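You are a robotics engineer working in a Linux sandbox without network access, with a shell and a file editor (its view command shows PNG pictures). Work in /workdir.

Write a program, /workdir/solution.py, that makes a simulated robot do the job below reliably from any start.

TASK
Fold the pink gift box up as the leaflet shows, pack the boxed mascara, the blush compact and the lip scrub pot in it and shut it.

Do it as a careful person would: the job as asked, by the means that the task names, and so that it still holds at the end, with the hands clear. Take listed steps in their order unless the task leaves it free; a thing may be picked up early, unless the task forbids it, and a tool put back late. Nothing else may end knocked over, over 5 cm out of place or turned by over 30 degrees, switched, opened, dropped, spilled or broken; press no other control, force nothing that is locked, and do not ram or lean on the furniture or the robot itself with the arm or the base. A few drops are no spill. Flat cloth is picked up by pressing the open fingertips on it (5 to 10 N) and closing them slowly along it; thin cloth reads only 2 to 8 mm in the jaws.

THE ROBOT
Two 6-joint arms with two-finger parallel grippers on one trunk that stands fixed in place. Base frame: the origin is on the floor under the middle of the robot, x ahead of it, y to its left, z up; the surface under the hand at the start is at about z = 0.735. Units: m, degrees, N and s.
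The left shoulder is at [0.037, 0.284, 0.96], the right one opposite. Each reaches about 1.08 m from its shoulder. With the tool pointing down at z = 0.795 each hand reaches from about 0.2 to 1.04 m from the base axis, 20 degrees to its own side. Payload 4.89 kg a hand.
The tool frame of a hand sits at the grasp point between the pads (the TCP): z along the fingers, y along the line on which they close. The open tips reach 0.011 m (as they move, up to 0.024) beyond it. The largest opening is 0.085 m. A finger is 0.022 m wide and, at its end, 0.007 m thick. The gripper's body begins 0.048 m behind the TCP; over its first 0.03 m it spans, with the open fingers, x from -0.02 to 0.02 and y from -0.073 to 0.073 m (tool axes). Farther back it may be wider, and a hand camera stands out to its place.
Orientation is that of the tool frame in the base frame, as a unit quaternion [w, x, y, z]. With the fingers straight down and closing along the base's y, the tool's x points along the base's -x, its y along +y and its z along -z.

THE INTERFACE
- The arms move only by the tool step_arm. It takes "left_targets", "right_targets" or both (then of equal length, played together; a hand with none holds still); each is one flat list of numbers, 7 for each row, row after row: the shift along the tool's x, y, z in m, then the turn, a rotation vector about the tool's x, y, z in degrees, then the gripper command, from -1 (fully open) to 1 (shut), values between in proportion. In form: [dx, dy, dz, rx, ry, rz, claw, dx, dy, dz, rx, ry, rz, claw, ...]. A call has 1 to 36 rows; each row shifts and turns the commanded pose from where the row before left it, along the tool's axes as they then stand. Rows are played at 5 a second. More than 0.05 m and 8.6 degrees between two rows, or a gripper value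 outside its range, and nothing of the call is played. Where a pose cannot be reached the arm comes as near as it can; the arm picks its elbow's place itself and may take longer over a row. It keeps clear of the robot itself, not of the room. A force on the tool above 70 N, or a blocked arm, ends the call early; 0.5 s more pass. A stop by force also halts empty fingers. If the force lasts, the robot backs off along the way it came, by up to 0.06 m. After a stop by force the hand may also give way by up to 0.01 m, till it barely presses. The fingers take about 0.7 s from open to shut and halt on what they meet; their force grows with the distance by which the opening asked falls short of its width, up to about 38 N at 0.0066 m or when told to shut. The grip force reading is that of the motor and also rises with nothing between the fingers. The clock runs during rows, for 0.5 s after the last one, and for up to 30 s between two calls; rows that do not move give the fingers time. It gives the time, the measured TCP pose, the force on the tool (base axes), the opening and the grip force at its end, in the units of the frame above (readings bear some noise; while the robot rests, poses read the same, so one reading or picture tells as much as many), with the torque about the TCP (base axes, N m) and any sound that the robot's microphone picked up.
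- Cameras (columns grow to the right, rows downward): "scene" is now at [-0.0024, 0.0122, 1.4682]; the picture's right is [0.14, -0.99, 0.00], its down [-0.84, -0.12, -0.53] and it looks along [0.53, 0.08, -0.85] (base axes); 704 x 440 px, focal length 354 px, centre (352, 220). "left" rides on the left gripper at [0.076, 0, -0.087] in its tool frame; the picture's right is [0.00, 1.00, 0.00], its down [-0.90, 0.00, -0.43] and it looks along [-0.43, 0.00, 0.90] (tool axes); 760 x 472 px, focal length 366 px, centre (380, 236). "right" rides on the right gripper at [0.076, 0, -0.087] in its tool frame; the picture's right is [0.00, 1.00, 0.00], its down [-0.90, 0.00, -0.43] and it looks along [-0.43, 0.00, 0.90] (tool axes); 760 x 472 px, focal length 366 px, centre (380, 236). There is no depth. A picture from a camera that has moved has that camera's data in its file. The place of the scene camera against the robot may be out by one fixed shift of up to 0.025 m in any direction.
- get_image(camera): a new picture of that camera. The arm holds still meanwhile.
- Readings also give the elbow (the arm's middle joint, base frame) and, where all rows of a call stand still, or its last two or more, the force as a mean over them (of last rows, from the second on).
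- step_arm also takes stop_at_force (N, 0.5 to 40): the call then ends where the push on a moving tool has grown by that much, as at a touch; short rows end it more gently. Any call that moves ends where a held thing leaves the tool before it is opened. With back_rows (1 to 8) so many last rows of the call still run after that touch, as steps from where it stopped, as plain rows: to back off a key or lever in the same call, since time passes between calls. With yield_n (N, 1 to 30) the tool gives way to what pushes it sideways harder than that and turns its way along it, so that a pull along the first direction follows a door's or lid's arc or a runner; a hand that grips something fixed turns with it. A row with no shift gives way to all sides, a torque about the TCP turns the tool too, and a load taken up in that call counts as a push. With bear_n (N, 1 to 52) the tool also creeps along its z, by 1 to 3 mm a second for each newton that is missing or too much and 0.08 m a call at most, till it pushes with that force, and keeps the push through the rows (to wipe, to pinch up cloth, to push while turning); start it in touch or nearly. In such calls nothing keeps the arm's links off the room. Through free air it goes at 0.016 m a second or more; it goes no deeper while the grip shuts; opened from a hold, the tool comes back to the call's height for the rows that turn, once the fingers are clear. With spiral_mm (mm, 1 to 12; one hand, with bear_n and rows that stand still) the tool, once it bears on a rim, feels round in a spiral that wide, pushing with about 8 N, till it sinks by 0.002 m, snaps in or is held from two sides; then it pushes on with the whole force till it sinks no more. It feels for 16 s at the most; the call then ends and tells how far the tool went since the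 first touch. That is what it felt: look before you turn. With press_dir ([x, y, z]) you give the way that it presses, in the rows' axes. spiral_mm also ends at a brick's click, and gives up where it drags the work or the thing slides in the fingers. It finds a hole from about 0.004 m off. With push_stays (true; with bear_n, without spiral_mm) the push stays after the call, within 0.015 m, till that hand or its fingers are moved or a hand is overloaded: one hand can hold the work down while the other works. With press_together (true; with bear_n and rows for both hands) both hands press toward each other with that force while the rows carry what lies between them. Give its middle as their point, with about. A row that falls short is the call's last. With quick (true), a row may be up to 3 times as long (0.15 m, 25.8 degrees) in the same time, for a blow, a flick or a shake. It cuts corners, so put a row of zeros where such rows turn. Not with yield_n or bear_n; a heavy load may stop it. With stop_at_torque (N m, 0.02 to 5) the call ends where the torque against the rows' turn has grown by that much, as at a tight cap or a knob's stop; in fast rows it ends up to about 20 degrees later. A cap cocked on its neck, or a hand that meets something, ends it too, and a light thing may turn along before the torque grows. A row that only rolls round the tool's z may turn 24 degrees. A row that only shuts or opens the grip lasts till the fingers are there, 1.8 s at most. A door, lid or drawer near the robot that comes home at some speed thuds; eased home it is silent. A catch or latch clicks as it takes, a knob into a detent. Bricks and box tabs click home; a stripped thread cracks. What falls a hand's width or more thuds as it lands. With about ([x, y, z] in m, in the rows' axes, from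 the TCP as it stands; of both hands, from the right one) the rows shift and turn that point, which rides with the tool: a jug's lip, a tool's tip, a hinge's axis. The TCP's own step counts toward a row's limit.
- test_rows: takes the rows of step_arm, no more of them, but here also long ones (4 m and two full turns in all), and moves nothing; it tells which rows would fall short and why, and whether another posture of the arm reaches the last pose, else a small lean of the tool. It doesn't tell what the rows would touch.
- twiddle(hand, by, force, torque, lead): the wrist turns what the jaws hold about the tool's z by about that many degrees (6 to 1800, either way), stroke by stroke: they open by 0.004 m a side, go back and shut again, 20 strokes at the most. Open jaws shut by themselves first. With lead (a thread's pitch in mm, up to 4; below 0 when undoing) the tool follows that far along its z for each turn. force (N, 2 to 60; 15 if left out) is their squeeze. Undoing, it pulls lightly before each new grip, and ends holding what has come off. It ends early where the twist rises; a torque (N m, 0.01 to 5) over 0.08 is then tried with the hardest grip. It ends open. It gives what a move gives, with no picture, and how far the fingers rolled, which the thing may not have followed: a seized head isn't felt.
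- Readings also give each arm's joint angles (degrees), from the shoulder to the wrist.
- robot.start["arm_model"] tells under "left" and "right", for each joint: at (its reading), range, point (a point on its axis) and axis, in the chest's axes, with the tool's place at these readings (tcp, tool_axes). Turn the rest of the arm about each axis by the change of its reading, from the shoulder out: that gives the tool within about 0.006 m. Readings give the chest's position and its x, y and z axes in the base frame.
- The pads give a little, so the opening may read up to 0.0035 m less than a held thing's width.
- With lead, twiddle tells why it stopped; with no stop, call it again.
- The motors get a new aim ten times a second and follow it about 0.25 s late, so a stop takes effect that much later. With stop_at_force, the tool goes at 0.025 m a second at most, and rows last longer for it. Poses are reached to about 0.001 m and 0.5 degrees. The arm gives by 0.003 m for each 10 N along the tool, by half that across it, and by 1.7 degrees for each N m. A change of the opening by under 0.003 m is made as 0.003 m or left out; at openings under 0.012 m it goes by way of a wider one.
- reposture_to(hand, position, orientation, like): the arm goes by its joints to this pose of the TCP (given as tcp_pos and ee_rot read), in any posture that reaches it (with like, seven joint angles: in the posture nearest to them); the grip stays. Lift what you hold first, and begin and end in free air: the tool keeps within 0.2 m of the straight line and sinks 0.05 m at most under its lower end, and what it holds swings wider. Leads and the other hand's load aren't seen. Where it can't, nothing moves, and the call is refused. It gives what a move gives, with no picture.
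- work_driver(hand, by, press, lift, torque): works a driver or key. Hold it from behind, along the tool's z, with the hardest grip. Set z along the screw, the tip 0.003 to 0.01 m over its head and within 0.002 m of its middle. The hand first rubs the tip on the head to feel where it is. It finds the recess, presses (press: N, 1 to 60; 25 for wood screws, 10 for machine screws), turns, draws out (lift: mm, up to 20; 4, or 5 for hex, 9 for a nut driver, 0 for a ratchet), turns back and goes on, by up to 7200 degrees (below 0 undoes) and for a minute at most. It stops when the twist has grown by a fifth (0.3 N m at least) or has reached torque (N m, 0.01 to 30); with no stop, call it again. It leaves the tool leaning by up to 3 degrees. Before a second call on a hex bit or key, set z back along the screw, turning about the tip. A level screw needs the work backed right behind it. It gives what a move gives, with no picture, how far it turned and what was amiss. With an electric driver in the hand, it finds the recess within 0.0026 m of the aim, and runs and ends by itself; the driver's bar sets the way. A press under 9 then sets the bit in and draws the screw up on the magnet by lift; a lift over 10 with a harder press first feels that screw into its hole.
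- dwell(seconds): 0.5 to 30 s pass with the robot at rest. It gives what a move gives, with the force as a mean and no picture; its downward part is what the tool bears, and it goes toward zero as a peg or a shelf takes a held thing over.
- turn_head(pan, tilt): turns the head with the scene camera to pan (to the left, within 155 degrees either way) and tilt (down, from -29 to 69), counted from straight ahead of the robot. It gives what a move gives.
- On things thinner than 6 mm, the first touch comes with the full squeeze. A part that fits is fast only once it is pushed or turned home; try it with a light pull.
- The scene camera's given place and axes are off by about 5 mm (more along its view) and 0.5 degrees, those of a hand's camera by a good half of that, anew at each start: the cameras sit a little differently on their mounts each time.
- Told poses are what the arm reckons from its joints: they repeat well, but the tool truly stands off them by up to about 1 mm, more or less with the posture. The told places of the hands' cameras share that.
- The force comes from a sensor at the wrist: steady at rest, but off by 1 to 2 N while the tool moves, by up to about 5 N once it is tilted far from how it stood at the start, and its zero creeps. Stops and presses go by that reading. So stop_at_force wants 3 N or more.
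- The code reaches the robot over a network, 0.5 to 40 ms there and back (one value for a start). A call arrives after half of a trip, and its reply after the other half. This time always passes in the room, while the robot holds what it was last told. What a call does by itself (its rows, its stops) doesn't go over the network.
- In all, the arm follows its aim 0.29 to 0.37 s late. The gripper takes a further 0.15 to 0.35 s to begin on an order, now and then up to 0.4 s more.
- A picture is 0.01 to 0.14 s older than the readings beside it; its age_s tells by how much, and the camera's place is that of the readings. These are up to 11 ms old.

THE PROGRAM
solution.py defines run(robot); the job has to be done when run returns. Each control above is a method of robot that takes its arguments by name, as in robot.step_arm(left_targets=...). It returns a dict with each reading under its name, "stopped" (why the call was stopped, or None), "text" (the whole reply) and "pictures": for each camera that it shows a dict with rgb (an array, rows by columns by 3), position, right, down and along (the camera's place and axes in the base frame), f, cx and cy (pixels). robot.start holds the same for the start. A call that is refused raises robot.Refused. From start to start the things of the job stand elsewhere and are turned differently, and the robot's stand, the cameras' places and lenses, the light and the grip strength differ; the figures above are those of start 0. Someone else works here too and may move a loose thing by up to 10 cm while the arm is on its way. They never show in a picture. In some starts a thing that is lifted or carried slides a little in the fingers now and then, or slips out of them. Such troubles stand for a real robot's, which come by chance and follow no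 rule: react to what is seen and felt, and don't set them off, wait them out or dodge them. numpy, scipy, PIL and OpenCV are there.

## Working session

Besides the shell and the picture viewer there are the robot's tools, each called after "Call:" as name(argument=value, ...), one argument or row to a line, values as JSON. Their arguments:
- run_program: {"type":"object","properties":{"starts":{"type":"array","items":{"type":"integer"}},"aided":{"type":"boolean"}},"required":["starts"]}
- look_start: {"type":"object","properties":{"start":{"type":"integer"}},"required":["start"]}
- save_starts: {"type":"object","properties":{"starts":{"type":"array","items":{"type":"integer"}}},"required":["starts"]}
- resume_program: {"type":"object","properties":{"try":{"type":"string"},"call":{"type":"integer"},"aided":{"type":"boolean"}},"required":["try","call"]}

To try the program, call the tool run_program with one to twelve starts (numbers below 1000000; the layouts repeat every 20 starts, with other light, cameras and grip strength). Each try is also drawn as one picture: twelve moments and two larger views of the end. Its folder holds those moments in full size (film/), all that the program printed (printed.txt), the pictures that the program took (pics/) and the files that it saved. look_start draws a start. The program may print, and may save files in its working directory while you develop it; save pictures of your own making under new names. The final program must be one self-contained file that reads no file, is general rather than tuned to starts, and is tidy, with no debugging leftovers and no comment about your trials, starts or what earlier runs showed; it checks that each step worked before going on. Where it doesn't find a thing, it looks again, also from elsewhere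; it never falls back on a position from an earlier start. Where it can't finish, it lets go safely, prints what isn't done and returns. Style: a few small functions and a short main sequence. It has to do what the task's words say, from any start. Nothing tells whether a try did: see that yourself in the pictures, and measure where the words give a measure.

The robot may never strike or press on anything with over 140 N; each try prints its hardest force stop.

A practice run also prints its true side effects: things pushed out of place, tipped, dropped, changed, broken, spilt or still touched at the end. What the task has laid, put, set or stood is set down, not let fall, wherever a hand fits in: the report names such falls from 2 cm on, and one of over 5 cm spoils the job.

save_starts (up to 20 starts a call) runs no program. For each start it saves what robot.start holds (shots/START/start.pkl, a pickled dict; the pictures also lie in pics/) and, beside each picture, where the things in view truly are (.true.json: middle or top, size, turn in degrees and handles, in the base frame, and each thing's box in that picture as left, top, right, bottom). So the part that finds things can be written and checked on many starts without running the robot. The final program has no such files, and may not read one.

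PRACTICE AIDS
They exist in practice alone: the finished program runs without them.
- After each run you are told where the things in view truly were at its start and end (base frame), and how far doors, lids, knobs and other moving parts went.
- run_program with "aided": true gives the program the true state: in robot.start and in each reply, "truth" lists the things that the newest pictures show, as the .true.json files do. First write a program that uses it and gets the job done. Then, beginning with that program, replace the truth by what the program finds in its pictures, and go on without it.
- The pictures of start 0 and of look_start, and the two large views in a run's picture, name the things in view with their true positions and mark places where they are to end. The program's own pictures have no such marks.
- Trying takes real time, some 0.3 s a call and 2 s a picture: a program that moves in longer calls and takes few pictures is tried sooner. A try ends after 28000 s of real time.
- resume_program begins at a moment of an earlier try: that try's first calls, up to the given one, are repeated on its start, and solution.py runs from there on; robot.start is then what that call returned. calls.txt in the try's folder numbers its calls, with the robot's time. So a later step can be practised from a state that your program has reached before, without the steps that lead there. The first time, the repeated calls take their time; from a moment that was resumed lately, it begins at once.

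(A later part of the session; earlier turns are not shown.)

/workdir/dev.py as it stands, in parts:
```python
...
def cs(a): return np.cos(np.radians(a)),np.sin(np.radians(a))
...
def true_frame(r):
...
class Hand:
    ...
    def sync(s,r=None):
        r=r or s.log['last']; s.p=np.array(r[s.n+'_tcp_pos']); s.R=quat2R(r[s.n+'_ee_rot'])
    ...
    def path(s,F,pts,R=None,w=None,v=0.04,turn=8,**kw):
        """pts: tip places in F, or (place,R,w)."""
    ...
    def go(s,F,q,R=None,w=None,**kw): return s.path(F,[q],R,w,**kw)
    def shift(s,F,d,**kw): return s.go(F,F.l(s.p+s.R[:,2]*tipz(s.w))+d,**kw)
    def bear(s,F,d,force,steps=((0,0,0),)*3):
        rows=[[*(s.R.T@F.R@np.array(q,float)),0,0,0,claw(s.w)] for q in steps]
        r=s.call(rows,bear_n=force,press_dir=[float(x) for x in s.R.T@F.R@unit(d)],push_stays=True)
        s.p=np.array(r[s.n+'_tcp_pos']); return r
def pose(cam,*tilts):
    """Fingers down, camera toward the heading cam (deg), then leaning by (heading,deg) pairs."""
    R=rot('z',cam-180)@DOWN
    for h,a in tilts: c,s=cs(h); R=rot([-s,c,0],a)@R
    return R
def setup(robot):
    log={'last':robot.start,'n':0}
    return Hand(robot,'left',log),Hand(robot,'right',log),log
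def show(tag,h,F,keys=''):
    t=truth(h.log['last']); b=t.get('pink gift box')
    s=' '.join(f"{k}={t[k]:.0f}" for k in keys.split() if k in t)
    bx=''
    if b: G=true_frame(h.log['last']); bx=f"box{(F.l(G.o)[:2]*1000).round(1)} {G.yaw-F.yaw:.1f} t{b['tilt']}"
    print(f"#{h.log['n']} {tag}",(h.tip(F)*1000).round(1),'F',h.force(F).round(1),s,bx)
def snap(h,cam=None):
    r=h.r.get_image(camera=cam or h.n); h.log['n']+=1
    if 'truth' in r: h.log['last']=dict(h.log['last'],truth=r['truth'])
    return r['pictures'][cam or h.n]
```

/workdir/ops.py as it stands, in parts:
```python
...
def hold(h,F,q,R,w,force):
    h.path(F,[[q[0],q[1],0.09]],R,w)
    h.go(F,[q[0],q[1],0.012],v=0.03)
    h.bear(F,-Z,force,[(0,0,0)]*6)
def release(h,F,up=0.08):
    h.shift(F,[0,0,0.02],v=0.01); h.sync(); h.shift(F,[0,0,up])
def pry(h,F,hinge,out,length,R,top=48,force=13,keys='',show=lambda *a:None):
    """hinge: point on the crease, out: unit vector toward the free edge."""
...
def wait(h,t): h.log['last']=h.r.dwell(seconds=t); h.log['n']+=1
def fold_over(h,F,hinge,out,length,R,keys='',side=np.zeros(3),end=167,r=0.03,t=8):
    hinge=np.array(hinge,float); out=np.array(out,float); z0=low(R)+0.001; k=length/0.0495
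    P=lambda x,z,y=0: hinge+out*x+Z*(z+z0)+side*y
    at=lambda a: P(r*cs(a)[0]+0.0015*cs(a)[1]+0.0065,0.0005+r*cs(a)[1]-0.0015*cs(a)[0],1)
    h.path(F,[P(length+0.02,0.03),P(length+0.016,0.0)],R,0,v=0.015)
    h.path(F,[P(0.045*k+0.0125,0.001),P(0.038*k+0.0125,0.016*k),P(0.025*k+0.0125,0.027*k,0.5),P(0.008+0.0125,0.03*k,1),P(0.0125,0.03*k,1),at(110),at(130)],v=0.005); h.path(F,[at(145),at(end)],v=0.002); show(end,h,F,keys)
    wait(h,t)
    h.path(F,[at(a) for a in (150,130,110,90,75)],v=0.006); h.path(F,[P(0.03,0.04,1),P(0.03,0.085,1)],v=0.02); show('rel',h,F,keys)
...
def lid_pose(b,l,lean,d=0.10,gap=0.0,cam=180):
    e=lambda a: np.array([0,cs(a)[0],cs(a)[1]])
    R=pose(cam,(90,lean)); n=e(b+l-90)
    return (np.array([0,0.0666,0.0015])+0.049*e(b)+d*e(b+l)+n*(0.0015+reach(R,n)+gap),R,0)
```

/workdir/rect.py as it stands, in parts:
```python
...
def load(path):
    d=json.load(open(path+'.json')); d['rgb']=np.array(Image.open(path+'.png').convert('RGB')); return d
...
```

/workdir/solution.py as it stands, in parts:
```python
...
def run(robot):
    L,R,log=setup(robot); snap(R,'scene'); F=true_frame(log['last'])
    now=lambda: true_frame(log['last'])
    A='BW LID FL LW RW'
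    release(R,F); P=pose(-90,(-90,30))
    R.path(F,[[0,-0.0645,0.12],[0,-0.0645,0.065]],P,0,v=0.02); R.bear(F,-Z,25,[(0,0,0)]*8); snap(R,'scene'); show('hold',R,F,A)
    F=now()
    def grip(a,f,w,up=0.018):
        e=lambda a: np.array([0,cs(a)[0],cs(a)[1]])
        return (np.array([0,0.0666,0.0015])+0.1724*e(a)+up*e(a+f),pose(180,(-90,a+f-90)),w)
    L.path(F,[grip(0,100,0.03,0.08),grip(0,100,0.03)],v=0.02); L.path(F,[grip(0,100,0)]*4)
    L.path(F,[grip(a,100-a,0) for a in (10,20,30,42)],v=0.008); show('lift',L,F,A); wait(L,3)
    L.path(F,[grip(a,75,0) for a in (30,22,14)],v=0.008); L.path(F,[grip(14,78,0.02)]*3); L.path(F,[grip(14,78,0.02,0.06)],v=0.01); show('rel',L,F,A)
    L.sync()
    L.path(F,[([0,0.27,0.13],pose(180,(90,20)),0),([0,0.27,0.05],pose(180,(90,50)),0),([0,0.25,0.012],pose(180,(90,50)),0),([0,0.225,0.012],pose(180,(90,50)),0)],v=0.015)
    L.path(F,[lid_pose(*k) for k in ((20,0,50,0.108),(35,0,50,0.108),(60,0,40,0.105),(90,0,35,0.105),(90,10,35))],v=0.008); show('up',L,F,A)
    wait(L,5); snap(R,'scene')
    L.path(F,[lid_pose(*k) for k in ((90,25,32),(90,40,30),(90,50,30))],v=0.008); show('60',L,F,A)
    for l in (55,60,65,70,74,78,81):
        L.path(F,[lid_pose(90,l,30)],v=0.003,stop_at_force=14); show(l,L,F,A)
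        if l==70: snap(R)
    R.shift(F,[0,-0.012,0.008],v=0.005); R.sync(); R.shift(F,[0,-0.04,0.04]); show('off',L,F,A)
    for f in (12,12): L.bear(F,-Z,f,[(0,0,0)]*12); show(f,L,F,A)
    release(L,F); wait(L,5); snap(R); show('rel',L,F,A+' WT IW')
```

Call:
resume_program(
  try="029_start19",
  call=205,
  aided=true,
)

```text
start 19: the program ran to its end; ended at 522 s after 34 calls; force stops 0; side effects: none; picture: runs/036_start19/film.png
truly, at the start (base frame, m): pink gift box middle [0.432, 0.113, 0.736], turned 10.0 degrees; boxed mascara middle [0.445, -0.16, 0.749], turned 102.0 degrees; pink gift box inside top [0.431, 0.114, 0.738], turned 10.0 degrees; blush compact middle [0.522, -0.163, 0.748], turned 85.0 degrees; lip scrub pot middle [0.593, -0.129, 0.749], turned 106.0 degrees; gift box leaflet middle [0.724, 0.186, 0.868], turned -92.0 degrees; pink gift box right back ear middle [0.522, 0.221, 0.736], turned to 0.0 degrees (shut 90.0, open 0.0); pink gift box right side middle [0.539, 0.132, 0.736], turned to -0.0 degrees (shut 90.0, open 0.0); pink gift box back wall middle [0.415, 0.202, 0.736], turned to -0.0 degrees (shut 90.0, open 0.0); pink gift box right lid wing middle [0.496, 0.308, 0.736], turned to 0.0 degrees (shut 90.0, open 0.0); spares tray middle [0.523, -0.151, 0.743], turned 97.0 degrees; pink gift box lid middle [0.4, 0.287, 0.736], turned to -0.0 degrees (shut 90.0, open 0.0); pink gift box right front ear middle [0.555, 0.041, 0.736], turned to -0.0 degrees (shut 90.0, open 0.0); pink gift box front wall middle [0.448, 0.023, 0.736], turned to -0.0 degrees (shut 90.0, open 0.0); pink gift box wall top middle [0.453, -0.005, 0.736], turned to -0.0 degrees (shut 90.0, open 0.0); pink gift box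 inner wall middle [0.458, -0.032, 0.736], turned to 0.0 degrees (shut 90.0, open 0.0)
truly, at the end (base frame, m): pink gift box middle [0.465, 0.066, 0.736], turned 11.0 degrees; boxed mascara middle [0.445, -0.16, 0.749], turned 102.0 degrees; pink gift box inside top [0.465, 0.068, 0.738], turned 11.0 degrees; blush compact middle [0.522, -0.163, 0.748], turned 85.0 degrees; lip scrub pot middle [0.593, -0.129, 0.749], turned 106.0 degrees; pink gift box lid flap middle [0.453, 0.131, 0.899], turned to 76.3 degrees (shut 90.0, open 0.0); pink gift box wall top middle [0.477, 0.004, 0.786], turned to 89.8 degrees (shut 90.0, open 0.0); pink gift box front wall middle [0.478, 0.001, 0.761], turned to 89.4 degrees (shut 90.0, open 0.0); pink gift box inner wall middle [0.476, 0.008, 0.761], turned to 89.3 degrees (shut 90.0, open 0.0); pink gift box lid middle [0.448, 0.157, 0.835], turned to 45.5 degrees (shut 90.0, open 0.0); pink gift box left lid wing middle [0.377, 0.125, 0.837], turned to 99.6 degrees (shut 90.0, open 0.0); pink gift box right lid wing middle [0.527, 0.153, 0.837], turned to 98.2 degrees (shut 90.0, open 0.0); spares tray middle [0.523, -0.151, 0.743], turned 97.0 degrees; pink gift box left side middle [0.383, 0.051, 0.761], turned to 90.3 degrees (shut 90.0, open 0.0); pink gift box right side middle [0.548, 0.082, 0.761], turned to 89.6 degrees (shut 90.0, open 0.0); pink gift box left back ear middle [0.398, 0.118, 0.761], turned to 89.6 degrees (shut 90.0, open 0.0)
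truly, parts that move: pink gift box right back ear turns from 90 (shut) to 0 (open) degrees: 0 at the start, 0 to 90.1 on the way, 90 at the end; pink gift box right side turns from 90 (shut) to 0 (open) degrees: -0 at the start, -0 to 89.7 on the way, 89.6 at the end; pink gift box back wall turns from 90 (shut) to 0 (open) degrees: -0 at the start, -0.1 to 90.5 on the way, 89.7 at the end; pink gift box right lid wing turns from 90 (shut) to 0 (open) degrees: 0 at the start, 0 to 98.3 on the way, 98.2 at the end; pink gift box lid turns from 90 (shut) to 0 (open) degrees: -0 at the start, -0 to 85.1 on the way, 45.5 at the end; pink gift box right front ear turns from 90 (shut) to 0 (open) degrees: -0 at the start, -0 to -0 on the way, -0 at the end; pink gift box front wall turns from 90 (shut) to 0 (open) degrees: -0 at the start, -0 to 90.5 on the way, 89.4 at the end; pink gift box wall top turns from 90 (shut) to 0 (open) degrees: -0 at the start, -0 to 90 on the way, 89.8 at the end
#6 hold [  1.3 -65.6  52.3] F [-4.3 -0.2 24. ] LID=0 FL=99 LW=100 RW=98 box[-0.1 -0. ] 0.1 t0
#9 lift [  0.4 191.9 134.1] F [ 0.6  2.9 -0.5] BW=31 LID=13 FL=56 LW=100 RW=98 box[0.4 0.4] 0.2 t1
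#13 rel [ -0.5 232.3 102.9] F [0.1 0.4 0.3] LID=0 FL=80 LW=100 RW=98 box[0.9 0.9] 0.4 t0
#15 up [ -0.5  55.2 150.3] F [0.2 2.1 0.7] BW=89 LID=10 FL=81 LW=100 RW=98 box[1.2 1.6] 0.3 t1
#18 60 [ -0.6  -8.  116.7] F [0.4 1.9 1.6] BW=90 LID=49 FL=81 LW=100 RW=98 box[1.4 1.5] 0.3 t1
#19 55 [ -0.5 -14.  109.3] F [-0.1  1.4  2.2] BW=90 LID=55 FL=81 LW=100 RW=98 box[1.4 1.5] 0.3 t1
#20 60 [ -1.  -19.3 101.1] F [0.9 1.7 2.5] BW=90 LID=60 FL=81 LW=100 RW=98 box[1.4 1.5] 0.3 t0
#21 65 [ -0.6 -21.1  96.9] F [-2.1  6.3  8.8] BW=90 LID=62 FL=79 LW=100 RW=98 box[1.4 1.5] 0.3 t0
#22 70 [ -0.4 -22.1  95.6] F [-0.4  2.1  3.3] BW=90 LID=64 FL=78 LW=100 RW=98 box[1.5 1.8] 0.3 t0
#24 74 [ -0.8 -22.2  95.5] F [-0.2  2.3  2.9] BW=90 LID=64 FL=80 LW=100 RW=98 box[1.4 1.7] 0.3 t0
#25 78 [ -0.8 -22.4  95.5] F [0.8 1.8 4.5] BW=90 LID=64 FL=80 LW=100 RW=98 box[1.4 1.7] 0.3 t0
#26 81 [ -0.5 -22.6  95.6] F [1.6 1.9 3.8] BW=90 LID=64 FL=80 LW=100 RW=98 box[1.4 1.7] 0.3 t0
#28 off [ -0.8 -22.5  94.8] F [0.5 1.  2.3] BW=90 LID=64 FL=81 LW=100 RW=98 box[1.3 1.5] 0.3 t0
#29 12 [ -0.8 -22.4  80.3] F [-0.6  2.2  8.9] BW=90 LID=73 FL=79 LW=100 RW=98 box[1.3 1.5] 0.3 t0
#30 12 [ -0.8 -23.6  62. ] F [ 0.7 -0.5  6.9] BW=89 LID=85 FL=43 LW=100 RW=98 box[1.5 1.3] 0.2 t0
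#34 rel [  0.  -22.5 160.3] F [0.7 0.6 0.4] LID=46 FL=76 LW=100 RW=98 WT=90 IW=89 box[  1.8 -14.9] 0.4 t0
```

```bash
cd /workdir; python3 - <<'EOF'
s=open('solution.py').read()
s=s.replace("P=pose(-90,(-90,30))","P=pose(-90,(-90,15))").replace("-0.0645","-0.066")
s=s.replace("grip(a,100-a,0)","grip(a,100-a*0.5,0)").replace("grip(a,75,0)","grip(a,85,0)").replace("grip(14,78","grip(14,88")
s=s.replace("(90,25,32),(90,40,30),(90,50,30))","(90,25,35),(90,40,40),(90,50,40))").replace("lid_pose(90,l,30)","lid_pose(90,l,40)")
open('solution.py','w').write(s)
EOF
```

```text
(no output)
```

Call:
resume_program(
  try="029_start19",
  call=205,
  aided=true,
)

```text
start 19: the program ran to its end; ended at 521 s after 34 calls; force stops 0; side effects: none; picture: runs/037_start19/film.png
truly, at the start (base frame, m): pink gift box middle [0.432, 0.113, 0.736], turned 10.0 degrees; boxed mascara middle [0.445, -0.16, 0.749], turned 102.0 degrees; pink gift box inside top [0.431, 0.114, 0.738], turned 10.0 degrees; blush compact middle [0.522, -0.163, 0.748], turned 85.0 degrees; lip scrub pot middle [0.593, -0.129, 0.749], turned 106.0 degrees; gift box leaflet middle [0.724, 0.186, 0.868], turned -92.0 degrees; pink gift box right back ear middle [0.522, 0.221, 0.736], turned to 0.0 degrees (shut 90.0, open 0.0); pink gift box right side middle [0.539, 0.132, 0.736], turned to -0.0 degrees (shut 90.0, open 0.0); pink gift box back wall middle [0.415, 0.202, 0.736], turned to -0.0 degrees (shut 90.0, open 0.0); pink gift box right lid wing middle [0.496, 0.308, 0.736], turned to 0.0 degrees (shut 90.0, open 0.0); spares tray middle [0.523, -0.151, 0.743], turned 97.0 degrees; pink gift box lid middle [0.4, 0.287, 0.736], turned to -0.0 degrees (shut 90.0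, open 0.0); pink gift box right front ear middle [0.555, 0.041, 0.736], turned to -0.0 degrees (shut 90.0, open 0.0); pink gift box front wall middle [0.448, 0.023, 0.736], turned to -0.0 degrees (shut 90.0, open 0.0); pink gift box wall top middle [0.453, -0.005, 0.736], turned to -0.0 degrees (shut 90.0, open 0.0); pink gift box inner wall middle [0.458, -0.032, 0.736], turned to 0.0 degrees (shut 90.0, open 0.0)
truly, at the end (base frame, m): pink gift box middle [0.466, 0.063, 0.736], turned 11.0 degrees; boxed mascara middle [0.445, -0.16, 0.749], turned 102.0 degrees; pink gift box inside top [0.465, 0.065, 0.738], turned 11.0 degrees; blush compact middle [0.522, -0.163, 0.748], turned 85.0 degrees; lip scrub pot middle [0.593, -0.129, 0.749], turned 106.0 degrees; pink gift box lid flap middle [0.457, 0.109, 0.885], turned to 99.1 degrees (shut 90.0, open 0.0); pink gift box wall top middle [0.478, 0.001, 0.786], turned to 90.0 degrees (shut 90.0, open 0.0); pink gift box front wall middle [0.478, -0.003, 0.761], turned to 89.4 degrees (shut 90.0, open 0.0); pink gift box inner wall middle [0.477, 0.004, 0.761], turned to 89.1 degrees (shut 90.0, open 0.0); pink gift box lid middle [0.45, 0.143, 0.834], turned to 54.1 degrees (shut 90.0, open 0.0); pink gift box left lid wing middle [0.379, 0.111, 0.832], turned to 99.6 degrees (shut 90.0, open 0.0); pink gift box right lid wing middle [0.529, 0.14, 0.832], turned to 98.2 degrees (shut 90.0, open 0.0); spares tray middle [0.523, -0.151, 0.743], turned 97.0 degrees; pink gift box left side middle [0.383, 0.047, 0.761], turned to 90.3 degrees (shut 90.0, open 0.0); pink gift box left back ear middle [0.398, 0.115, 0.761], turned to 89.4 degrees (shut 90.0, open 0.0); pink gift box right side middle [0.548, 0.079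, 0.761], turned to 89.7 degrees (shut 90.0, open 0.0)
truly, parts that move: pink gift box right back ear turns from 90 (shut) to 0 (open) degrees: 0 at the start, 0 to 90.1 on the way, 88.3 at the end; pink gift box right side turns from 90 (shut) to 0 (open) degrees: -0 at the start, -0 to 89.7 on the way, 89.7 at the end; pink gift box back wall turns from 90 (shut) to 0 (open) degrees: -0 at the start, -0.1 to 90.5 on the way, 51 at the end; pink gift box right lid wing turns from 90 (shut) to 0 (open) degrees: 0 at the start, 0 to 98.3 on the way, 98.2 at the end; pink gift box lid turns from 90 (shut) to 0 (open) degrees: -0 at the start, -0 to 94 on the way, 54.1 at the end; pink gift box right front ear turns from 90 (shut) to 0 (open) degrees: -0 at the start, -0 to -0 on the way, -0 at the end; pink gift box front wall turns from 90 (shut) to 0 (open) degrees: -0 at the start, -0 to 89.4 on the way, 89.4 at the end; pink gift box wall top turns from 90 (shut) to 0 (open) degrees: -0 at the start, -0 to 90 on the way, 90 at the end
#6 hold [  1.  -66.2  51.8] F [-5.4 -0.2 23.8] BW=-0 LID=0 FL=99 LW=100 RW=98 box[-0.2 -0.1] 0.1 t0
#9 lift [  0.4 186.  131.9] F [-0.6  3.7 -0.5] BW=30 LID=13 FL=77 LW=100 RW=98 box[ 0.5 -0. ] 0.4 t1
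#13 rel [  0.3 221.8 101.8] F [-0.3  0.3 -0.2] BW=11 LID=0 FL=87 LW=100 RW=98 box[1.1 0.6] 0.3 t0
#15 up [ -1.   56.  149.6] F [-0.4  2.2  1.4] BW=89 LID=10 FL=87 LW=100 RW=98 box[1.6 0.5] 0.4 t1
#18 60 [ -1.3  -8.5 116. ] F [0.9 1.7 2.1] BW=90 LID=49 FL=87 LW=100 RW=98 box[1.8 0.5] 0.4 t1
#19 55 [ -1.4 -13.8 110. ] F [0.3 1.9 1.6] BW=90 LID=54 FL=87 LW=100 RW=98 box[1.8 0.5] 0.4 t1
#20 60 [ -1.1 -18.5 103.5] F [-0.4  2.7  2.8] BW=90 LID=58 FL=88 LW=100 RW=98 box[1.8 0.5] 0.4 t1
#21 65 [ -1.1 -22.5  96. ] F [-0.1  2.4  2.7] BW=90 LID=64 FL=98 LW=100 RW=98 box[1.8 0.5] 0.4 t0
#22 70 [ -1.2 -25.9  89. ] F [-0.1  2.2  2.5] BW=90 LID=68 FL=103 LW=100 RW=98 box[1.8 0.5] 0.4 t0
#24 74 [ -1.2 -28.   82.4] F [0.6 1.8 2.2] BW=90 LID=73 FL=102 LW=100 RW=98 box[1.8 0.5] 0.4 t0
#25 78 [ -1.2 -30.2  77.1] F [1.2 1.1 3.3] BW=90 LID=76 FL=102 LW=100 RW=98 box[1.8 0.5] 0.4 t0
#26 81 [ -1.  -31.4  71.5] F [0.5 1.5 2.6] BW=90 LID=80 FL=103 LW=100 RW=98 box[1.8 0.5] 0.4 t0
#28 off [ -0.8 -31.5  71.1] F [1.  1.6 2.1] BW=89 LID=80 FL=99 LW=100 RW=98 box[  1.7 -14.5] 0.3 t0
#29 12 [ -0.5 -31.8  53.2] F [-0.1  1.   2.1] BW=89 LID=92 FL=99 LW=100 RW=98 box[  1.7 -14.7] 0.3 t0
#30 12 [ -0.7 -32.1  49.8] F [-1.1  0.9 11.8] BW=90 LID=94 FL=100 LW=100 RW=98 box[  1.5 -14.5] 0.3 t0
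#34 rel [ -0.7 -31.7 145.9] F [1.2 0.9 0.3] LID=54 FL=99 LW=100 RW=98 WT=90 IW=89 box[  1.4 -18. ] 0.6 t0
```

```bash
cd /workdir; cat > solution.py <<'EOF'
import sys; sys.path.insert(0,'/workdir')
from ops import *
def run(robot):
    L,R,log=setup(robot); snap(R,'scene'); F=true_frame(log['last'])
    now=lambda: true_frame(log['last'])
    A='BW LID FL LW RW'
    fold_over(L,now(),[0,0.239,0],[0,1,0],0.040,pose(180),'FL LID BW LW RW',r=0.026,end=147)
    release(R,F); P=pose(-90,(-90,12))
    R.path(F,[[0,-0.0665,0.12],[0,-0.0665,0.06]],P,0,v=0.02); R.bear(F,-Z,25,[(0,0,0)]*8); snap(R,'scene'); show('hold',R,F,A)
    F=now()
    def grip(a,f,w,up=0.018):
        e=lambda a: np.array([0,cs(a)[0],cs(a)[1]])
        return (np.array([0,0.0666,0.0015])+0.1724*e(a)+up*e(a+f),pose(180,(-90,a+f-90)),w)
    L.path(F,[grip(0,88,0.03,0.08),grip(0,88,0.03)],v=0.02); L.path(F,[grip(0,88,0)]*4)
    L.path(F,[grip(a,85,0) for a in (10,20,30,42)],v=0.008); show('lift',L,F,A); wait(L,3)
    L.path(F,[grip(a,95,0) for a in (30,22,14)],v=0.008); L.path(F,[grip(14,90,0.02)]*3); L.path(F,[grip(14,90,0.02,0.06)],v=0.01); show('rel',L,F,A)
    L.sync()
    L.path(F,[([0,0.27,0.13],pose(180,(90,20)),0),([0,0.27,0.05],pose(180,(90,50)),0),([0,0.25,0.012],pose(180,(90,50)),0),([0,0.225,0.012],pose(180,(90,50)),0)],v=0.015)
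    L.path(F,[lid_pose(*k) for k in ((20,0,50,0.108),(35,0,50,0.108),(60,0,40,0.105),(90,0,35,0.105),(90,10,35))],v=0.008); show('up',L,F,A)
    wait(L,5); snap(R,'scene')
    L.path(F,[lid_pose(*k) for k in ((90,25,35),(90,40,40),(90,50,40))],v=0.008); show('60',L,F,A)
    for l in (55,60,65,70,74,78,81):
        L.path(F,[lid_pose(90,l,40)],v=0.003,stop_at_force=14); show(l,L,F,A)
    R.shift(F,[0,-0.012,0.008],v=0.005); R.sync(); R.shift(F,[0,-0.04,0.04]); show('off',L,F,A)
    for f in (12,12): L.bear(F,-Z,f,[(0,0,0)]*12); show(f,L,F,A)
    release(L,F); wait(L,5); snap(R); show('rel',L,F,A+' WT IW')
EOF
sed -n '196,200p' runs/029_start19/calls.txt
```

```text
196 424.3 s step_arm
197 425.7 s step_arm
198 427.1 s step_arm
199 428.7 s step_arm
200 430.1 s step_arm
```

Call:
resume_program(
  try="029_start19",
  call=199,
  aided=true,
)

```text
start 19: the program ran to its end; ended at 519 s after 39 calls; force stops 0; side effects: none; picture: runs/038_start19/film.png
truly, at the start (base frame, m): pink gift box middle [0.432, 0.113, 0.736], turned 10.0 degrees; boxed mascara middle [0.445, -0.16, 0.749], turned 102.0 degrees; pink gift box inside top [0.431, 0.114, 0.738], turned 10.0 degrees; blush compact middle [0.522, -0.163, 0.748], turned 85.0 degrees; lip scrub pot middle [0.593, -0.129, 0.749], turned 106.0 degrees; gift box leaflet middle [0.724, 0.186, 0.868], turned -92.0 degrees; pink gift box right back ear middle [0.522, 0.221, 0.736], turned to 0.0 degrees (shut 90.0, open 0.0); pink gift box right side middle [0.539, 0.132, 0.736], turned to -0.0 degrees (shut 90.0, open 0.0); pink gift box back wall middle [0.415, 0.202, 0.736], turned to -0.0 degrees (shut 90.0, open 0.0); pink gift box right lid wing middle [0.496, 0.308, 0.736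], turned to 0.0 degrees (shut 90.0, open 0.0); spares tray middle [0.523, -0.151, 0.743], turned 97.0 degrees; pink gift box lid middle [0.4, 0.287, 0.736], turned to -0.0 degrees (shut 90.0, open 0.0); pink gift box right front ear middle [0.555, 0.041, 0.736], turned to -0.0 degrees (shut 90.0, open 0.0); pink gift box front wall middle [0.448, 0.023, 0.736], turned to -0.0 degrees (shut 90.0, open 0.0); pink gift box wall top middle [0.453, -0.005, 0.736], turned to -0.0 degrees (shut 90.0, open 0.0); pink gift box inner wall middle [0.458, -0.032, 0.736], turned to 0.0 degrees (shut 90.0, open 0.0)
truly, at the end (base frame, m): pink gift box middle [0.465, 0.072, 0.736], turned 10.0 degrees; boxed mascara middle [0.445, -0.16, 0.749], turned 102.0 degrees; pink gift box inside top [0.465, 0.074, 0.738], turned 10.0 degrees; blush compact middle [0.522, -0.163, 0.748], turned 85.0 degrees; lip scrub pot middle [0.593, -0.129, 0.749], turned 106.0 degrees; pink gift box wall top middle [0.476, 0.01, 0.786], turned to 90.0 degrees (shut 90.0, open 0.0); pink gift box lid flap middle [0.474, 0.018, 0.78], turned to 91.4 degrees (shut 90.0, open 0.0); pink gift box front wall middle [0.476, 0.007, 0.761], turned to 89.4 degrees (shut 90.0, open 0.0); pink gift box inner wall middle [0.475, 0.014, 0.761], turned to 89.1 degrees (shut 90.0, open 0.0); pink gift box lid middle [0.463, 0.08, 0.793], turned to 86.5 degrees (shut 90.0, open 0.0); pink gift box left front ear middle [0.422, 0.0, 0.761], turned to 89.6 degrees (shut 90.0, open 0.0); pink gift box left lid wing middle [0.389, 0.062, 0.775], turned to 99.3 degrees (shut 90.0, open 0.0); pink gift box back wall middle [0.453, 0.139, 0.761], turned to 86.9 degrees (shut 90.0, open 0.0); spares tray middle [0.523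, -0.151, 0.743], turned 97.0 degrees; pink gift box left side middle [0.382, 0.058, 0.761], turned to 90.3 degrees (shut 90.0, open 0.0); pink gift box right side middle [0.548, 0.087, 0.761], turned to 89.8 degrees (shut 90.0, open 0.0)
truly, parts that move: pink gift box right back ear turns from 90 (shut) to 0 (open) degrees: 0 at the start, 0 to 88.7 on the way, 88.6 at the end; pink gift box right side turns from 90 (shut) to 0 (open) degrees: -0 at the start, -0 to 89.8 on the way, 89.8 at the end; pink gift box back wall turns from 90 (shut) to 0 (open) degrees: -0 at the start, -0.1 to 90.5 on the way, 86.9 at the end; pink gift box right lid wing turns from 90 (shut) to 0 (open) degrees: 0 at the start, 0 to 165.2 on the way, 97.9 at the end; pink gift box lid turns from 90 (shut) to 0 (open) degrees: -0 at the start, -0 to 95.3 on the way, 86.5 at the end; pink gift box right front ear turns from 90 (shut) to 0 (open) degrees: -0 at the start, -0 to -0 on the way, -0 at the end; pink gift box front wall turns from 90 (shut) to 0 (open) degrees: -0 at the start, -0 to 90.5 on the way, 89.4 at the end; pink gift box wall top turns from 90 (shut) to 0 (open) degrees: -0 at the start, -0 to 90 on the way, 90 at the end
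#4 147 [ -0.8 225.4  17.7] F [-0.8  3.8  2.8] FL=140 LID=0 BW=-0 LW=100 RW=98 box[0. 0.] 0.0 t0
#7 rel [ -0.4 269.7  85.7] F [ 0.8  0.5 -0.2] FL=83 LID=0 BW=-0 LW=100 RW=98 box[0.2 0.1] -0.0 t0
#12 hold [  0.7 -66.2  51.8] F [-6.7 -0.1 24.9] LID=0 FL=83 LW=100 RW=98 box[-0.   0.1] 0.0 t0
#15 lift [ -0.7 184.6 131.8] F [ 0.9  2.5 -0.7] LID=13 FL=82 LW=100 RW=98 box[0.5 0.7] 0.4 t2
#19 rel [ -0.2 220.2 101.7] F [ 0.2  0.3 -1.1] LID=0 FL=83 LW=100 RW=98 box[1.1 0.8] 0.3 t0
#21 up [  0.2  55.7 150.5] F [0.6 1.4 1.2] BW=89 LID=10 FL=83 LW=100 RW=98 box[1.8 0.7] 0.4 t1
#24 60 [ -0.1  -9.4 116.9] F [1.3 2.7 2.4] BW=90 LID=49 FL=83 LW=100 RW=98 box[1.8 0.7] 0.4 t1
#25 55 [ -0.2 -14.2 111.2] F [0.  2.4 2. ] BW=90 LID=54 FL=84 LW=100 RW=98 box[1.8 0.7] 0.4 t1
#26 60 [ -0.1 -18.4 104.6] F [-1.   4.   3.5] BW=90 LID=58 FL=89 LW=100 RW=98 box[2.  0.6] 0.3 t0
#27 65 [ -0.1 -22.4  97.1] F [2.1 2.9 3.5] BW=90 LID=63 FL=97 LW=100 RW=98 box[2.  0.6] 0.3 t0
#28 70 [ -0.1 -26.2  89.9] F [-0.3  1.8  2.9] BW=90 LID=68 FL=102 LW=100 RW=98 box[2.2 0.6] 0.3 t0
#29 74 [ -0.2 -29.1  83.4] F [-0.1  1.2  2.6] BW=90 LID=72 FL=102 LW=100 RW=98 box[2.2 0.6] 0.3 t0
#30 78 [ -0.1 -30.8  77.3] F [-0.7  1.3  3.1] BW=90 LID=76 FL=101 LW=100 RW=98 box[2.2 0.6] 0.3 t0
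#31 81 [ -0.3 -31.8  72.6] F [0.7 1.8 3.2] BW=90 LID=79 FL=101 LW=100 RW=98 box[2.2 0.6] 0.3 t0
#33 off [ -0.3 -32.2  72.1] F [-0.3  1.1  1.5] BW=86 LID=83 FL=93 LW=100 RW=98 box[ 2.3 -8.8] -0.4 t0
#34 12 [ -0.3 -32.3  53.7] F [ 0.9 -0.3  2.6] BW=88 LID=93 FL=86 LW=99 RW=98 box[ 2.3 -8.8] -0.4 t0
#35 12 [ -0.3 -32.6  49.9] F [-1.1  0.9 12.4] BW=88 LID=95 FL=84 LW=99 RW=98 box[ 2.5 -8.8] -0.3 t0
#39 rel [ -0.4 -32.3 146.4] F [-0.5  1.1  0.8] BW=87 LID=86 FL=91 LW=99 WT=90 IW=89 box[ 2.3 -8.8] -0.4 t0
```

```bash
cd /workdir
python3 - <<'EOF'
s=open('solution.py').read()
a=s.index("    R.shift(F,[0,-0.012")
s=s[:a]+'''    R.shift(F,[0,0,0.009],v=0.003); R.sync(); show('up',L,F,A); R.path(F,[([0,-0.088,0.06],pose(-90,(-90,25)),0),[0,-0.088,0.035],[0,-0.079,0.035]],v=0.01); show('off',L,F,A)
    L.bear(F,-Z,8,[(0,0,0)]*14); show(8,L,F,A)
    for i in range(3): L.bear(F,-Z,8,[(0,-0.001,0)]*4); show('fwd',L,F,A)
    wait(L,8); show('w',R,F,A)
    L.shift(F,[0,0,0.012],v=0.001); show('rel',L,F,A); release(L,F); R.shift(F,[0,-0.03,0.03]); wait(L,10); snap(R); show('rel',L,F,A+' WT IW')
'''
open('solution.py','w').write(s)
EOF
```

```text
(no output)
```

Call:
resume_program(
  try="029_start19",
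  call=199,
  aided=true,
)

```text
start 19: the program ran to its end; ended at 539 s after 44 calls; force stops 0; side effects: none; picture: runs/039_start19/film.png
truly, at the start (base frame, m): pink gift box middle [0.432, 0.113, 0.736], turned 10.0 degrees; boxed mascara middle [0.445, -0.16, 0.749], turned 102.0 degrees; pink gift box inside top [0.431, 0.114, 0.738], turned 10.0 degrees; blush compact middle [0.522, -0.163, 0.748], turned 85.0 degrees; lip scrub pot middle [0.593, -0.129, 0.749], turned 106.0 degrees; gift box leaflet middle [0.724, 0.186, 0.868], turned -92.0 degrees; pink gift box right back ear middle [0.522, 0.221, 0.736], turned to 0.0 degrees (shut 90.0, open 0.0); pink gift box right side middle [0.539, 0.132, 0.736], turned to -0.0 degrees (shut 90.0, open 0.0); pink gift box back wall middle [0.415, 0.202, 0.736], turned to -0.0 degrees (shut 90.0, open 0.0); pink gift box right lid wing middle [0.496, 0.308, 0.736], turned to 0.0 degrees (shut 90.0, open 0.0); spares tray middle [0.523, -0.151, 0.743], turned 97.0 degrees; pink gift box lid middle [0.4, 0.287, 0.736], turned to -0.0 degrees (shut 90.0, open 0.0); pink gift box right front ear middle [0.555, 0.041, 0.736], turned to -0.0 degrees (shut 90.0, open 0.0); pink gift box front wall middle [0.448, 0.023, 0.736], turned to -0.0 degrees (shut 90.0, open 0.0); pink gift box wall top middle [0.453, -0.005, 0.736], turned to -0.0 degrees (shut 90.0, open 0.0); pink gift box inner wall middle [0.458, -0.032, 0.736], turned to 0.0 degrees (shut 90.0, open 0.0)
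truly, at the end (base frame, m): pink gift box middle [0.463, 0.081, 0.737], turned 11.0 degrees; boxed mascara middle [0.445, -0.16, 0.749], turned 102.0 degrees; blush compact middle [0.522, -0.163, 0.748], turned 85.0 degrees; lip scrub pot middle [0.593, -0.129, 0.749], turned 106.0 degrees; pink gift box wall top middle [0.475, 0.019, 0.786], turned to 90.0 degrees (shut 90.0, open 0.0); pink gift box front wall middle [0.475, 0.016, 0.761], turned to 89.4 degrees (shut 90.0, open 0.0); pink gift box lid flap middle [0.473, 0.027, 0.768], turned to 88.2 degrees (shut 90.0, open 0.0); pink gift box inner wall middle [0.474, 0.023, 0.761], turned to 89.1 degrees (shut 90.0, open 0.0); pink gift box lid middle [0.462, 0.089, 0.787], turned to 91.2 degrees (shut 90.0, open 0.0); spares tray middle [0.523, -0.151, 0.743], turned 97.0 degrees; pink gift box left lid wing middle [0.387, 0.071, 0.769], turned to 99.6 degrees (shut 90.0, open 0.0); pink gift box left side middle [0.38, 0.066, 0.761], turned to 90.3 degrees (shut 90.0, open 0.0); pink gift box right lid wing middle [0.538, 0.099, 0.769], turned to 98.2 degrees (shut 90.0, open 0.0); pink gift box right side middle [0.546, 0.097, 0.761], turned to 89.7 degrees (shut 90.0, open 0.0); pink gift box back wall middle [0.451, 0.148, 0.761], turned to 87.4 degrees (shut 90.0, open 0.0); gift box leaflet middle [0.724, 0.186, 0.868], turned -92.0 degrees
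truly, parts that move: pink gift box right back ear turns from 90 (shut) to 0 (open) degrees: 0 at the start, 0 to 90.1 on the way, 89.4 at the end; pink gift box right side turns from 90 (shut) to 0 (open) degrees: -0 at the start, -0 to 89.7 on the way, 89.7 at the end; pink gift box back wall turns from 90 (shut) to 0 (open) degrees: -0 at the start, -0.1 to 90.5 on the way, 87.4 at the end; pink gift box right lid wing turns from 90 (shut) to 0 (open) degrees: 0 at the start, 0 to 98.3 on the way, 98.2 at the end; pink gift box lid turns from 90 (shut) to 0 (open) degrees: -0 at the start, -0 to 92.6 on the way, 91.2 at the end; pink gift box right front ear turns from 90 (shut) to 0 (open) degrees: -0 at the start, -0 to -0 on the way, -0 at the end; pink gift box front wall turns from 90 (shut) to 0 (open) degrees: -0 at the start, -0 to 89.4 on the way, 89.4 at the end; pink gift box wall top turns from 90 (shut) to 0 (open) degrees: -0 at the start, -0 to 90 on the way, 90 at the end
#4 147 [ -0.8 225.1  17.7] F [-0.9  3.9  2.7] FL=140 LID=0 BW=-0 LW=100 RW=98 box[0. 0.] 0.0 t0
#7 rel [ -1.  269.2  86.4] F [ 1.1  0.8 -0.4] FL=83 LID=0 BW=-0 LW=100 RW=98 box[0.3 0.2] 0.0 t0
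#12 hold [  1.1 -65.9  51.6] F [-6.1  0.1 24.5] BW=-0 LID=0 FL=83 LW=100 RW=98 box[0.  0.1] 0.1 t0
#15 lift [ -0.7 184.8 131.2] F [-0.5  3.2 -0.3] BW=30 LID=13 FL=82 LW=100 RW=98 box[0.6 0.5] 0.4 t2
#19 rel [ -0.5 219.5 102.3] F [-0.2  0.1 -0.8] BW=11 LID=0 FL=83 LW=100 RW=98 box[1.6 0.5] 0.4 t0
#21 up [ -0.9  56.4 149.8] F [-0.1  1.7  1.7] BW=89 LID=10 FL=83 LW=100 RW=98 box[1.9 0.7] 0.4 t1
#24 60 [ -0.4  -8.5 116.1] F [0.9 2.5 2.1] BW=90 LID=49 FL=83 LW=100 RW=98 box[1.9 0.7] 0.4 t2
#25 55 [ -1.  -13.2 110. ] F [-0.3  2.   2. ] BW=90 LID=54 FL=84 LW=100 RW=98 box[1.9 0.7] 0.4 t1
#26 60 [ -0.7 -17.5 103.8] F [-1.   3.4  3.7] BW=90 LID=58 FL=89 LW=100 RW=98 box[2.1 0.7] 0.3 t1
#27 65 [ -0.8 -21.2  96.4] F [0.7 3.1 2.6] BW=90 LID=63 FL=97 LW=100 RW=98 box[2.1 0.7] 0.3 t1
#28 70 [ -0.4 -25.   89.4] F [-0.3  2.   3.3] BW=90 LID=68 FL=102 LW=100 RW=98 box[2.1 0.7] 0.3 t1
#29 74 [ -0.5 -27.8  82.7] F [1.5 1.8 3.1] BW=90 LID=72 FL=102 LW=100 RW=98 box[2.1 0.7] 0.3 t0
#30 78 [ -0.7 -29.4  76.7] F [1.4 1.2 2.9] BW=90 LID=76 FL=101 LW=100 RW=98 box[2.1 0.7] 0.3 t0
#31 81 [ -0.5 -30.4  71.9] F [-0.6  1.4  3.1] BW=90 LID=79 FL=101 LW=100 RW=98 box[2.1 0.7] 0.3 t0
#32 up [ -0.1 -30.3  71.5] F [0.3 1.5 2. ] BW=90 LID=80 FL=97 LW=100 RW=98 box[2.1 0.7] 0.3 t0
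#33 off [ -0.  -30.5  71.6] F [0.  1.3 2. ] BW=90 LID=80 FL=97 LW=100 RW=98 box[2.3 0.4] 0.3 t0
#34 8 [ -0.2 -31.3  59.6] F [0.  0.6 2.5] BW=90 LID=88 FL=92 LW=100 RW=98 box[2.3 0.4] 0.3 t0
#35 fwd [ -0.5 -34.7  56. ] F [0.1 2.  1.6] BW=90 LID=89 FL=91 LW=100 RW=98 box[2.3 0.4] 0.3 t0
#36 fwd [ -1.1 -39.   52.2] F [-0.2  0.9  1.4] BW=90 LID=91 FL=89 LW=100 RW=98 box[2.3 0.4] 0.3 t0
#37 fwd [ -1.2 -42.1  49.3] F [0.3 2.5 3.7] BW=90 LID=93 FL=88 LW=100 RW=98 box[2.3 0.4] 0.3 t0
#38 w [ -1.7 -78.5  33.3] F [ 2.2 -0.  -1.8] BW=90 LID=93 FL=88 LW=100 RW=98 box[2.2 0.2] 0.1 t0
#39 rel [ -1.8 -43.6  58.9] F [ 0.6  1.2 -0.2] BW=87 LID=91 FL=88 LW=100 RW=98 box[2.3 0.4] 0.3 t0
#44 rel [ -1.5 -43.4 159.1] F [0.4 0.3 0.7] BW=87 LID=91 FL=88 LW=100 RW=98 WT=90 IW=89 box[2.2 0.4] 0.3 t0
```

```bash
cd /workdir
python3 - <<'EOF'
import json,glob,pickle,numpy as np
for s in range(20):
    T={}
    for f in glob.glob(f'shots/{s}/pics/*.true.json'):
        j=json.load(open(f))
        L=j if isinstance(j,list) else [v for v in j.values() if isinstance(v,list) and v and isinstance(v[0],dict)][0]
        for t in L: T[t['name']]=t
    st=pickle.load(open(f'shots/{s}/start.pkl','rb'))
    g=lambda n:(T[n]['centre'][:2],T[n].get('yaw')) if n in T else None
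    print(s,g('pink gift box'),'leaf',g('gift box leaflet'),'tray',g('spares tray'),'m',g('boxed mascara'),st['head pan, tilt'] if 'head pan, tilt' in st else '')
print(st.keys())
print(T['pink gift box back wall']); print(T['gift box leaflet']);print(T['pink gift box'])
EOF
```

```text
0 ([0.449, 0.247], -12.0) leaf ([0.804, 0.191], -75.0) tray None m ([0.544, -0.105], -40.0) [8.2, 57.7]
1 ([0.518, 0.07], 4.0) leaf ([0.777, 0.146], -86.0) tray ([0.575, -0.277], -135.0) m ([0.63, -0.332], -130.0) [-6.8, 53.1]
2 ([0.513, 0.132], -1.0) leaf ([0.825, 0.151], -75.0) tray ([0.456, -0.144], 73.0) m ([0.381, -0.121], 78.0) [-8.4, 57.0]
3 ([0.416, -0.017], 12.0) leaf ([0.676, 0.106], -76.0) tray None m ([0.295, -0.309], 89.0) [-39.4, 68.7]
4 ([0.496, 0.27], 0.0) leaf None tray None m ([0.467, -0.092], -24.0) [3.5, 56.3]
5 ([0.477, 0.245], 11.0) leaf ([0.791, 0.2], -98.0) tray None m ([0.583, -0.146], -67.0) [-2.1, 56.1]
6 ([0.394, 0.101], -9.0) leaf ([0.706, 0.096], -93.0) tray None m ([0.302, -0.2], 16.0) [-15.8, 63.6]
7 ([0.433, 0.191], 12.0) leaf ([0.668, 0.203], -84.0) tray None m ([0.433, -0.228], -130.0) [-3.8, 60.8]
8 ([0.478, 0.229], -29.0) leaf ([0.8, 0.155], -90.0) tray ([0.561, -0.151], 12.0) m ([0.546, -0.075], 17.0) [-2.8, 56.7]
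9 ([0.463, 0.259], 151.0) leaf ([0.726, 0.099], -91.0) tray ([0.422, -0.207], 164.0) m ([0.401, -0.282], 169.0) [1.8, 58.1]
10 ([0.476, 0.203], 20.0) leaf ([0.75, 0.297], -76.0) tray None m ([0.41, -0.176], 130.0) [-5.1, 59.3]
11 ([0.42, 0.099], -2.0) leaf ([0.751, 0.042], -81.0) tray ([0.421, -0.232], -130.0) m ([0.48, -0.282], -125.0) [0.1, 60.2]
12 ([0.443, 0.194], 20.0) leaf ([0.722, 0.109], -82.0) tray ([0.377, -0.202], 62.0) m ([0.308, -0.165], 67.0) [-3.1, 60.7]
13 ([0.483, 0.084], -1.0) leaf ([0.754, 0.061], -85.0) tray None m ([0.41, -0.311], -160.0) [-8.3, 58.3]
14 ([0.458, 0.189], -13.0) leaf None tray ([0.443, -0.197], -165.0) m ([0.463, -0.273], -160.0) [-5.0, 58.7]
15 ([0.507, 0.179], 33.0) leaf None tray ([0.531, -0.176], -180.0) m ([0.532, -0.254], -175.0) [-5.0, 56.0]
16 ([0.422, 0.222], -18.0) leaf ([0.695, 0.286], -104.0) tray ([0.473, -0.12], 149.0) m ([0.433, -0.187], 154.0) [8.2, 58.3]
17 ([0.41, 0.139], 17.0) leaf ([0.693, 0.144], -74.0) tray ([0.387, -0.137], -102.0) m ([0.464, -0.153], -97.0) [11.3, 62.0]
18 ([0.496, 0.207], 5.0) leaf ([0.803, 0.21], -101.0) tray ([0.465, -0.118], 130.0) m ([0.405, -0.169], 135.0) [2.1, 57.0]
19 ([0.432, 0.113], 10.0) leaf ([0.724, 0.186], -92.0) tray ([0.523, -0.151], 97.0) m ([0.445, -0.16], 102.0) [2.3, 57.2]
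dict_keys(['stopped', 'text', 'clock', 'left_tcp_pos', 'left_ee_rot', 'left_contact_force', 'left_moment', 'left_gripper_width', 'left_grasp_force', 'left_joint angles', 'left_elbow', 'right_tcp_pos', 'right_ee_rot', 'right_contact_force', 'right_moment', 'right_gripper_width', 'right_grasp_force', 'right_joint angles', 'right_elbow', 'chest position', 'chest axes', 'head pan, tilt', 'pictures', 'arm_model'])
{'name': 'pink gift box back wall', 'centre': [0.415, 0.202, 0.736], 'moves': 'turns', 'axis': [0.98, 0.18, 0.0], 'pivot': [0.42, 0.178, 0.736], 'now': -0.0, 'shut_open': [90.0, 0.0], 'box': [351, 0, 421, 122]}
{'name': 'gift box leaflet', 'centre': [0.724, 0.186, 0.868], 'size': [0.42, 0.193, 0.265], 'yaw': -92.0, 'tilt': 0, 'foot_top_z': [0.735, 1.0], 'box': [130, 224, 576, 472]}
{'name': 'pink gift box', 'centre': [0.432, 0.113, 0.736], 'size': [0.168, 0.133, 0.003], 'yaw': 10.0, 'tilt': 0, 'foot_top_z': [0.735, 0.738], 'box': [205, 0, 373, 145]}
```

View /workdir/v/tops.png

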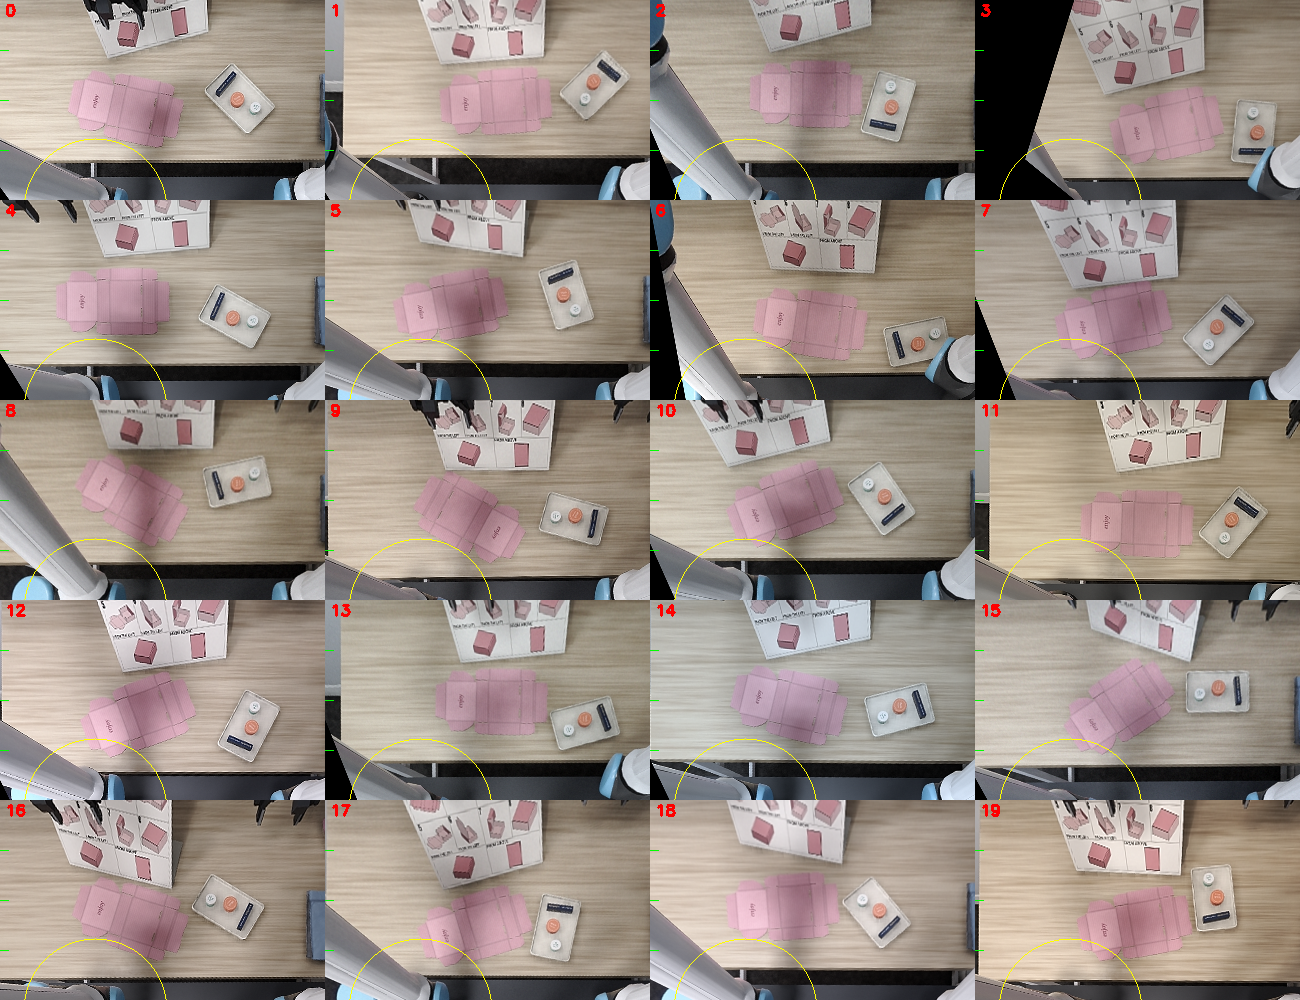

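```bash
cd /workdir; cat > solution.py <<'EOF'
import sys; sys.path.insert(0,'/workdir')
from ops import *
def run(robot):
    L,R,log=setup(robot); F=true_frame(log['last'])
    now=lambda: true_frame(log['last'])
    RR=pose(-90,(-90,22)); RL=pose(90,(90,22))
    R.go(F,[-0.1,-0.12,0.2],RR,0)
    hold(L,F,[0,0.02],RL,0,35); snap(R,'scene'); F=now()
    out=np.array([-1.,0,0])
    pry(R,F,[-0.084,-0.01,0],out,0.0495,RR,keys='LS')
    fold_over(R,now(),[-0.084,-0.01,0],out,0.0495,RR,'LS',side=np.array([0,-0.01,0]),end=140)
EOF
```

```text
(no output)
```

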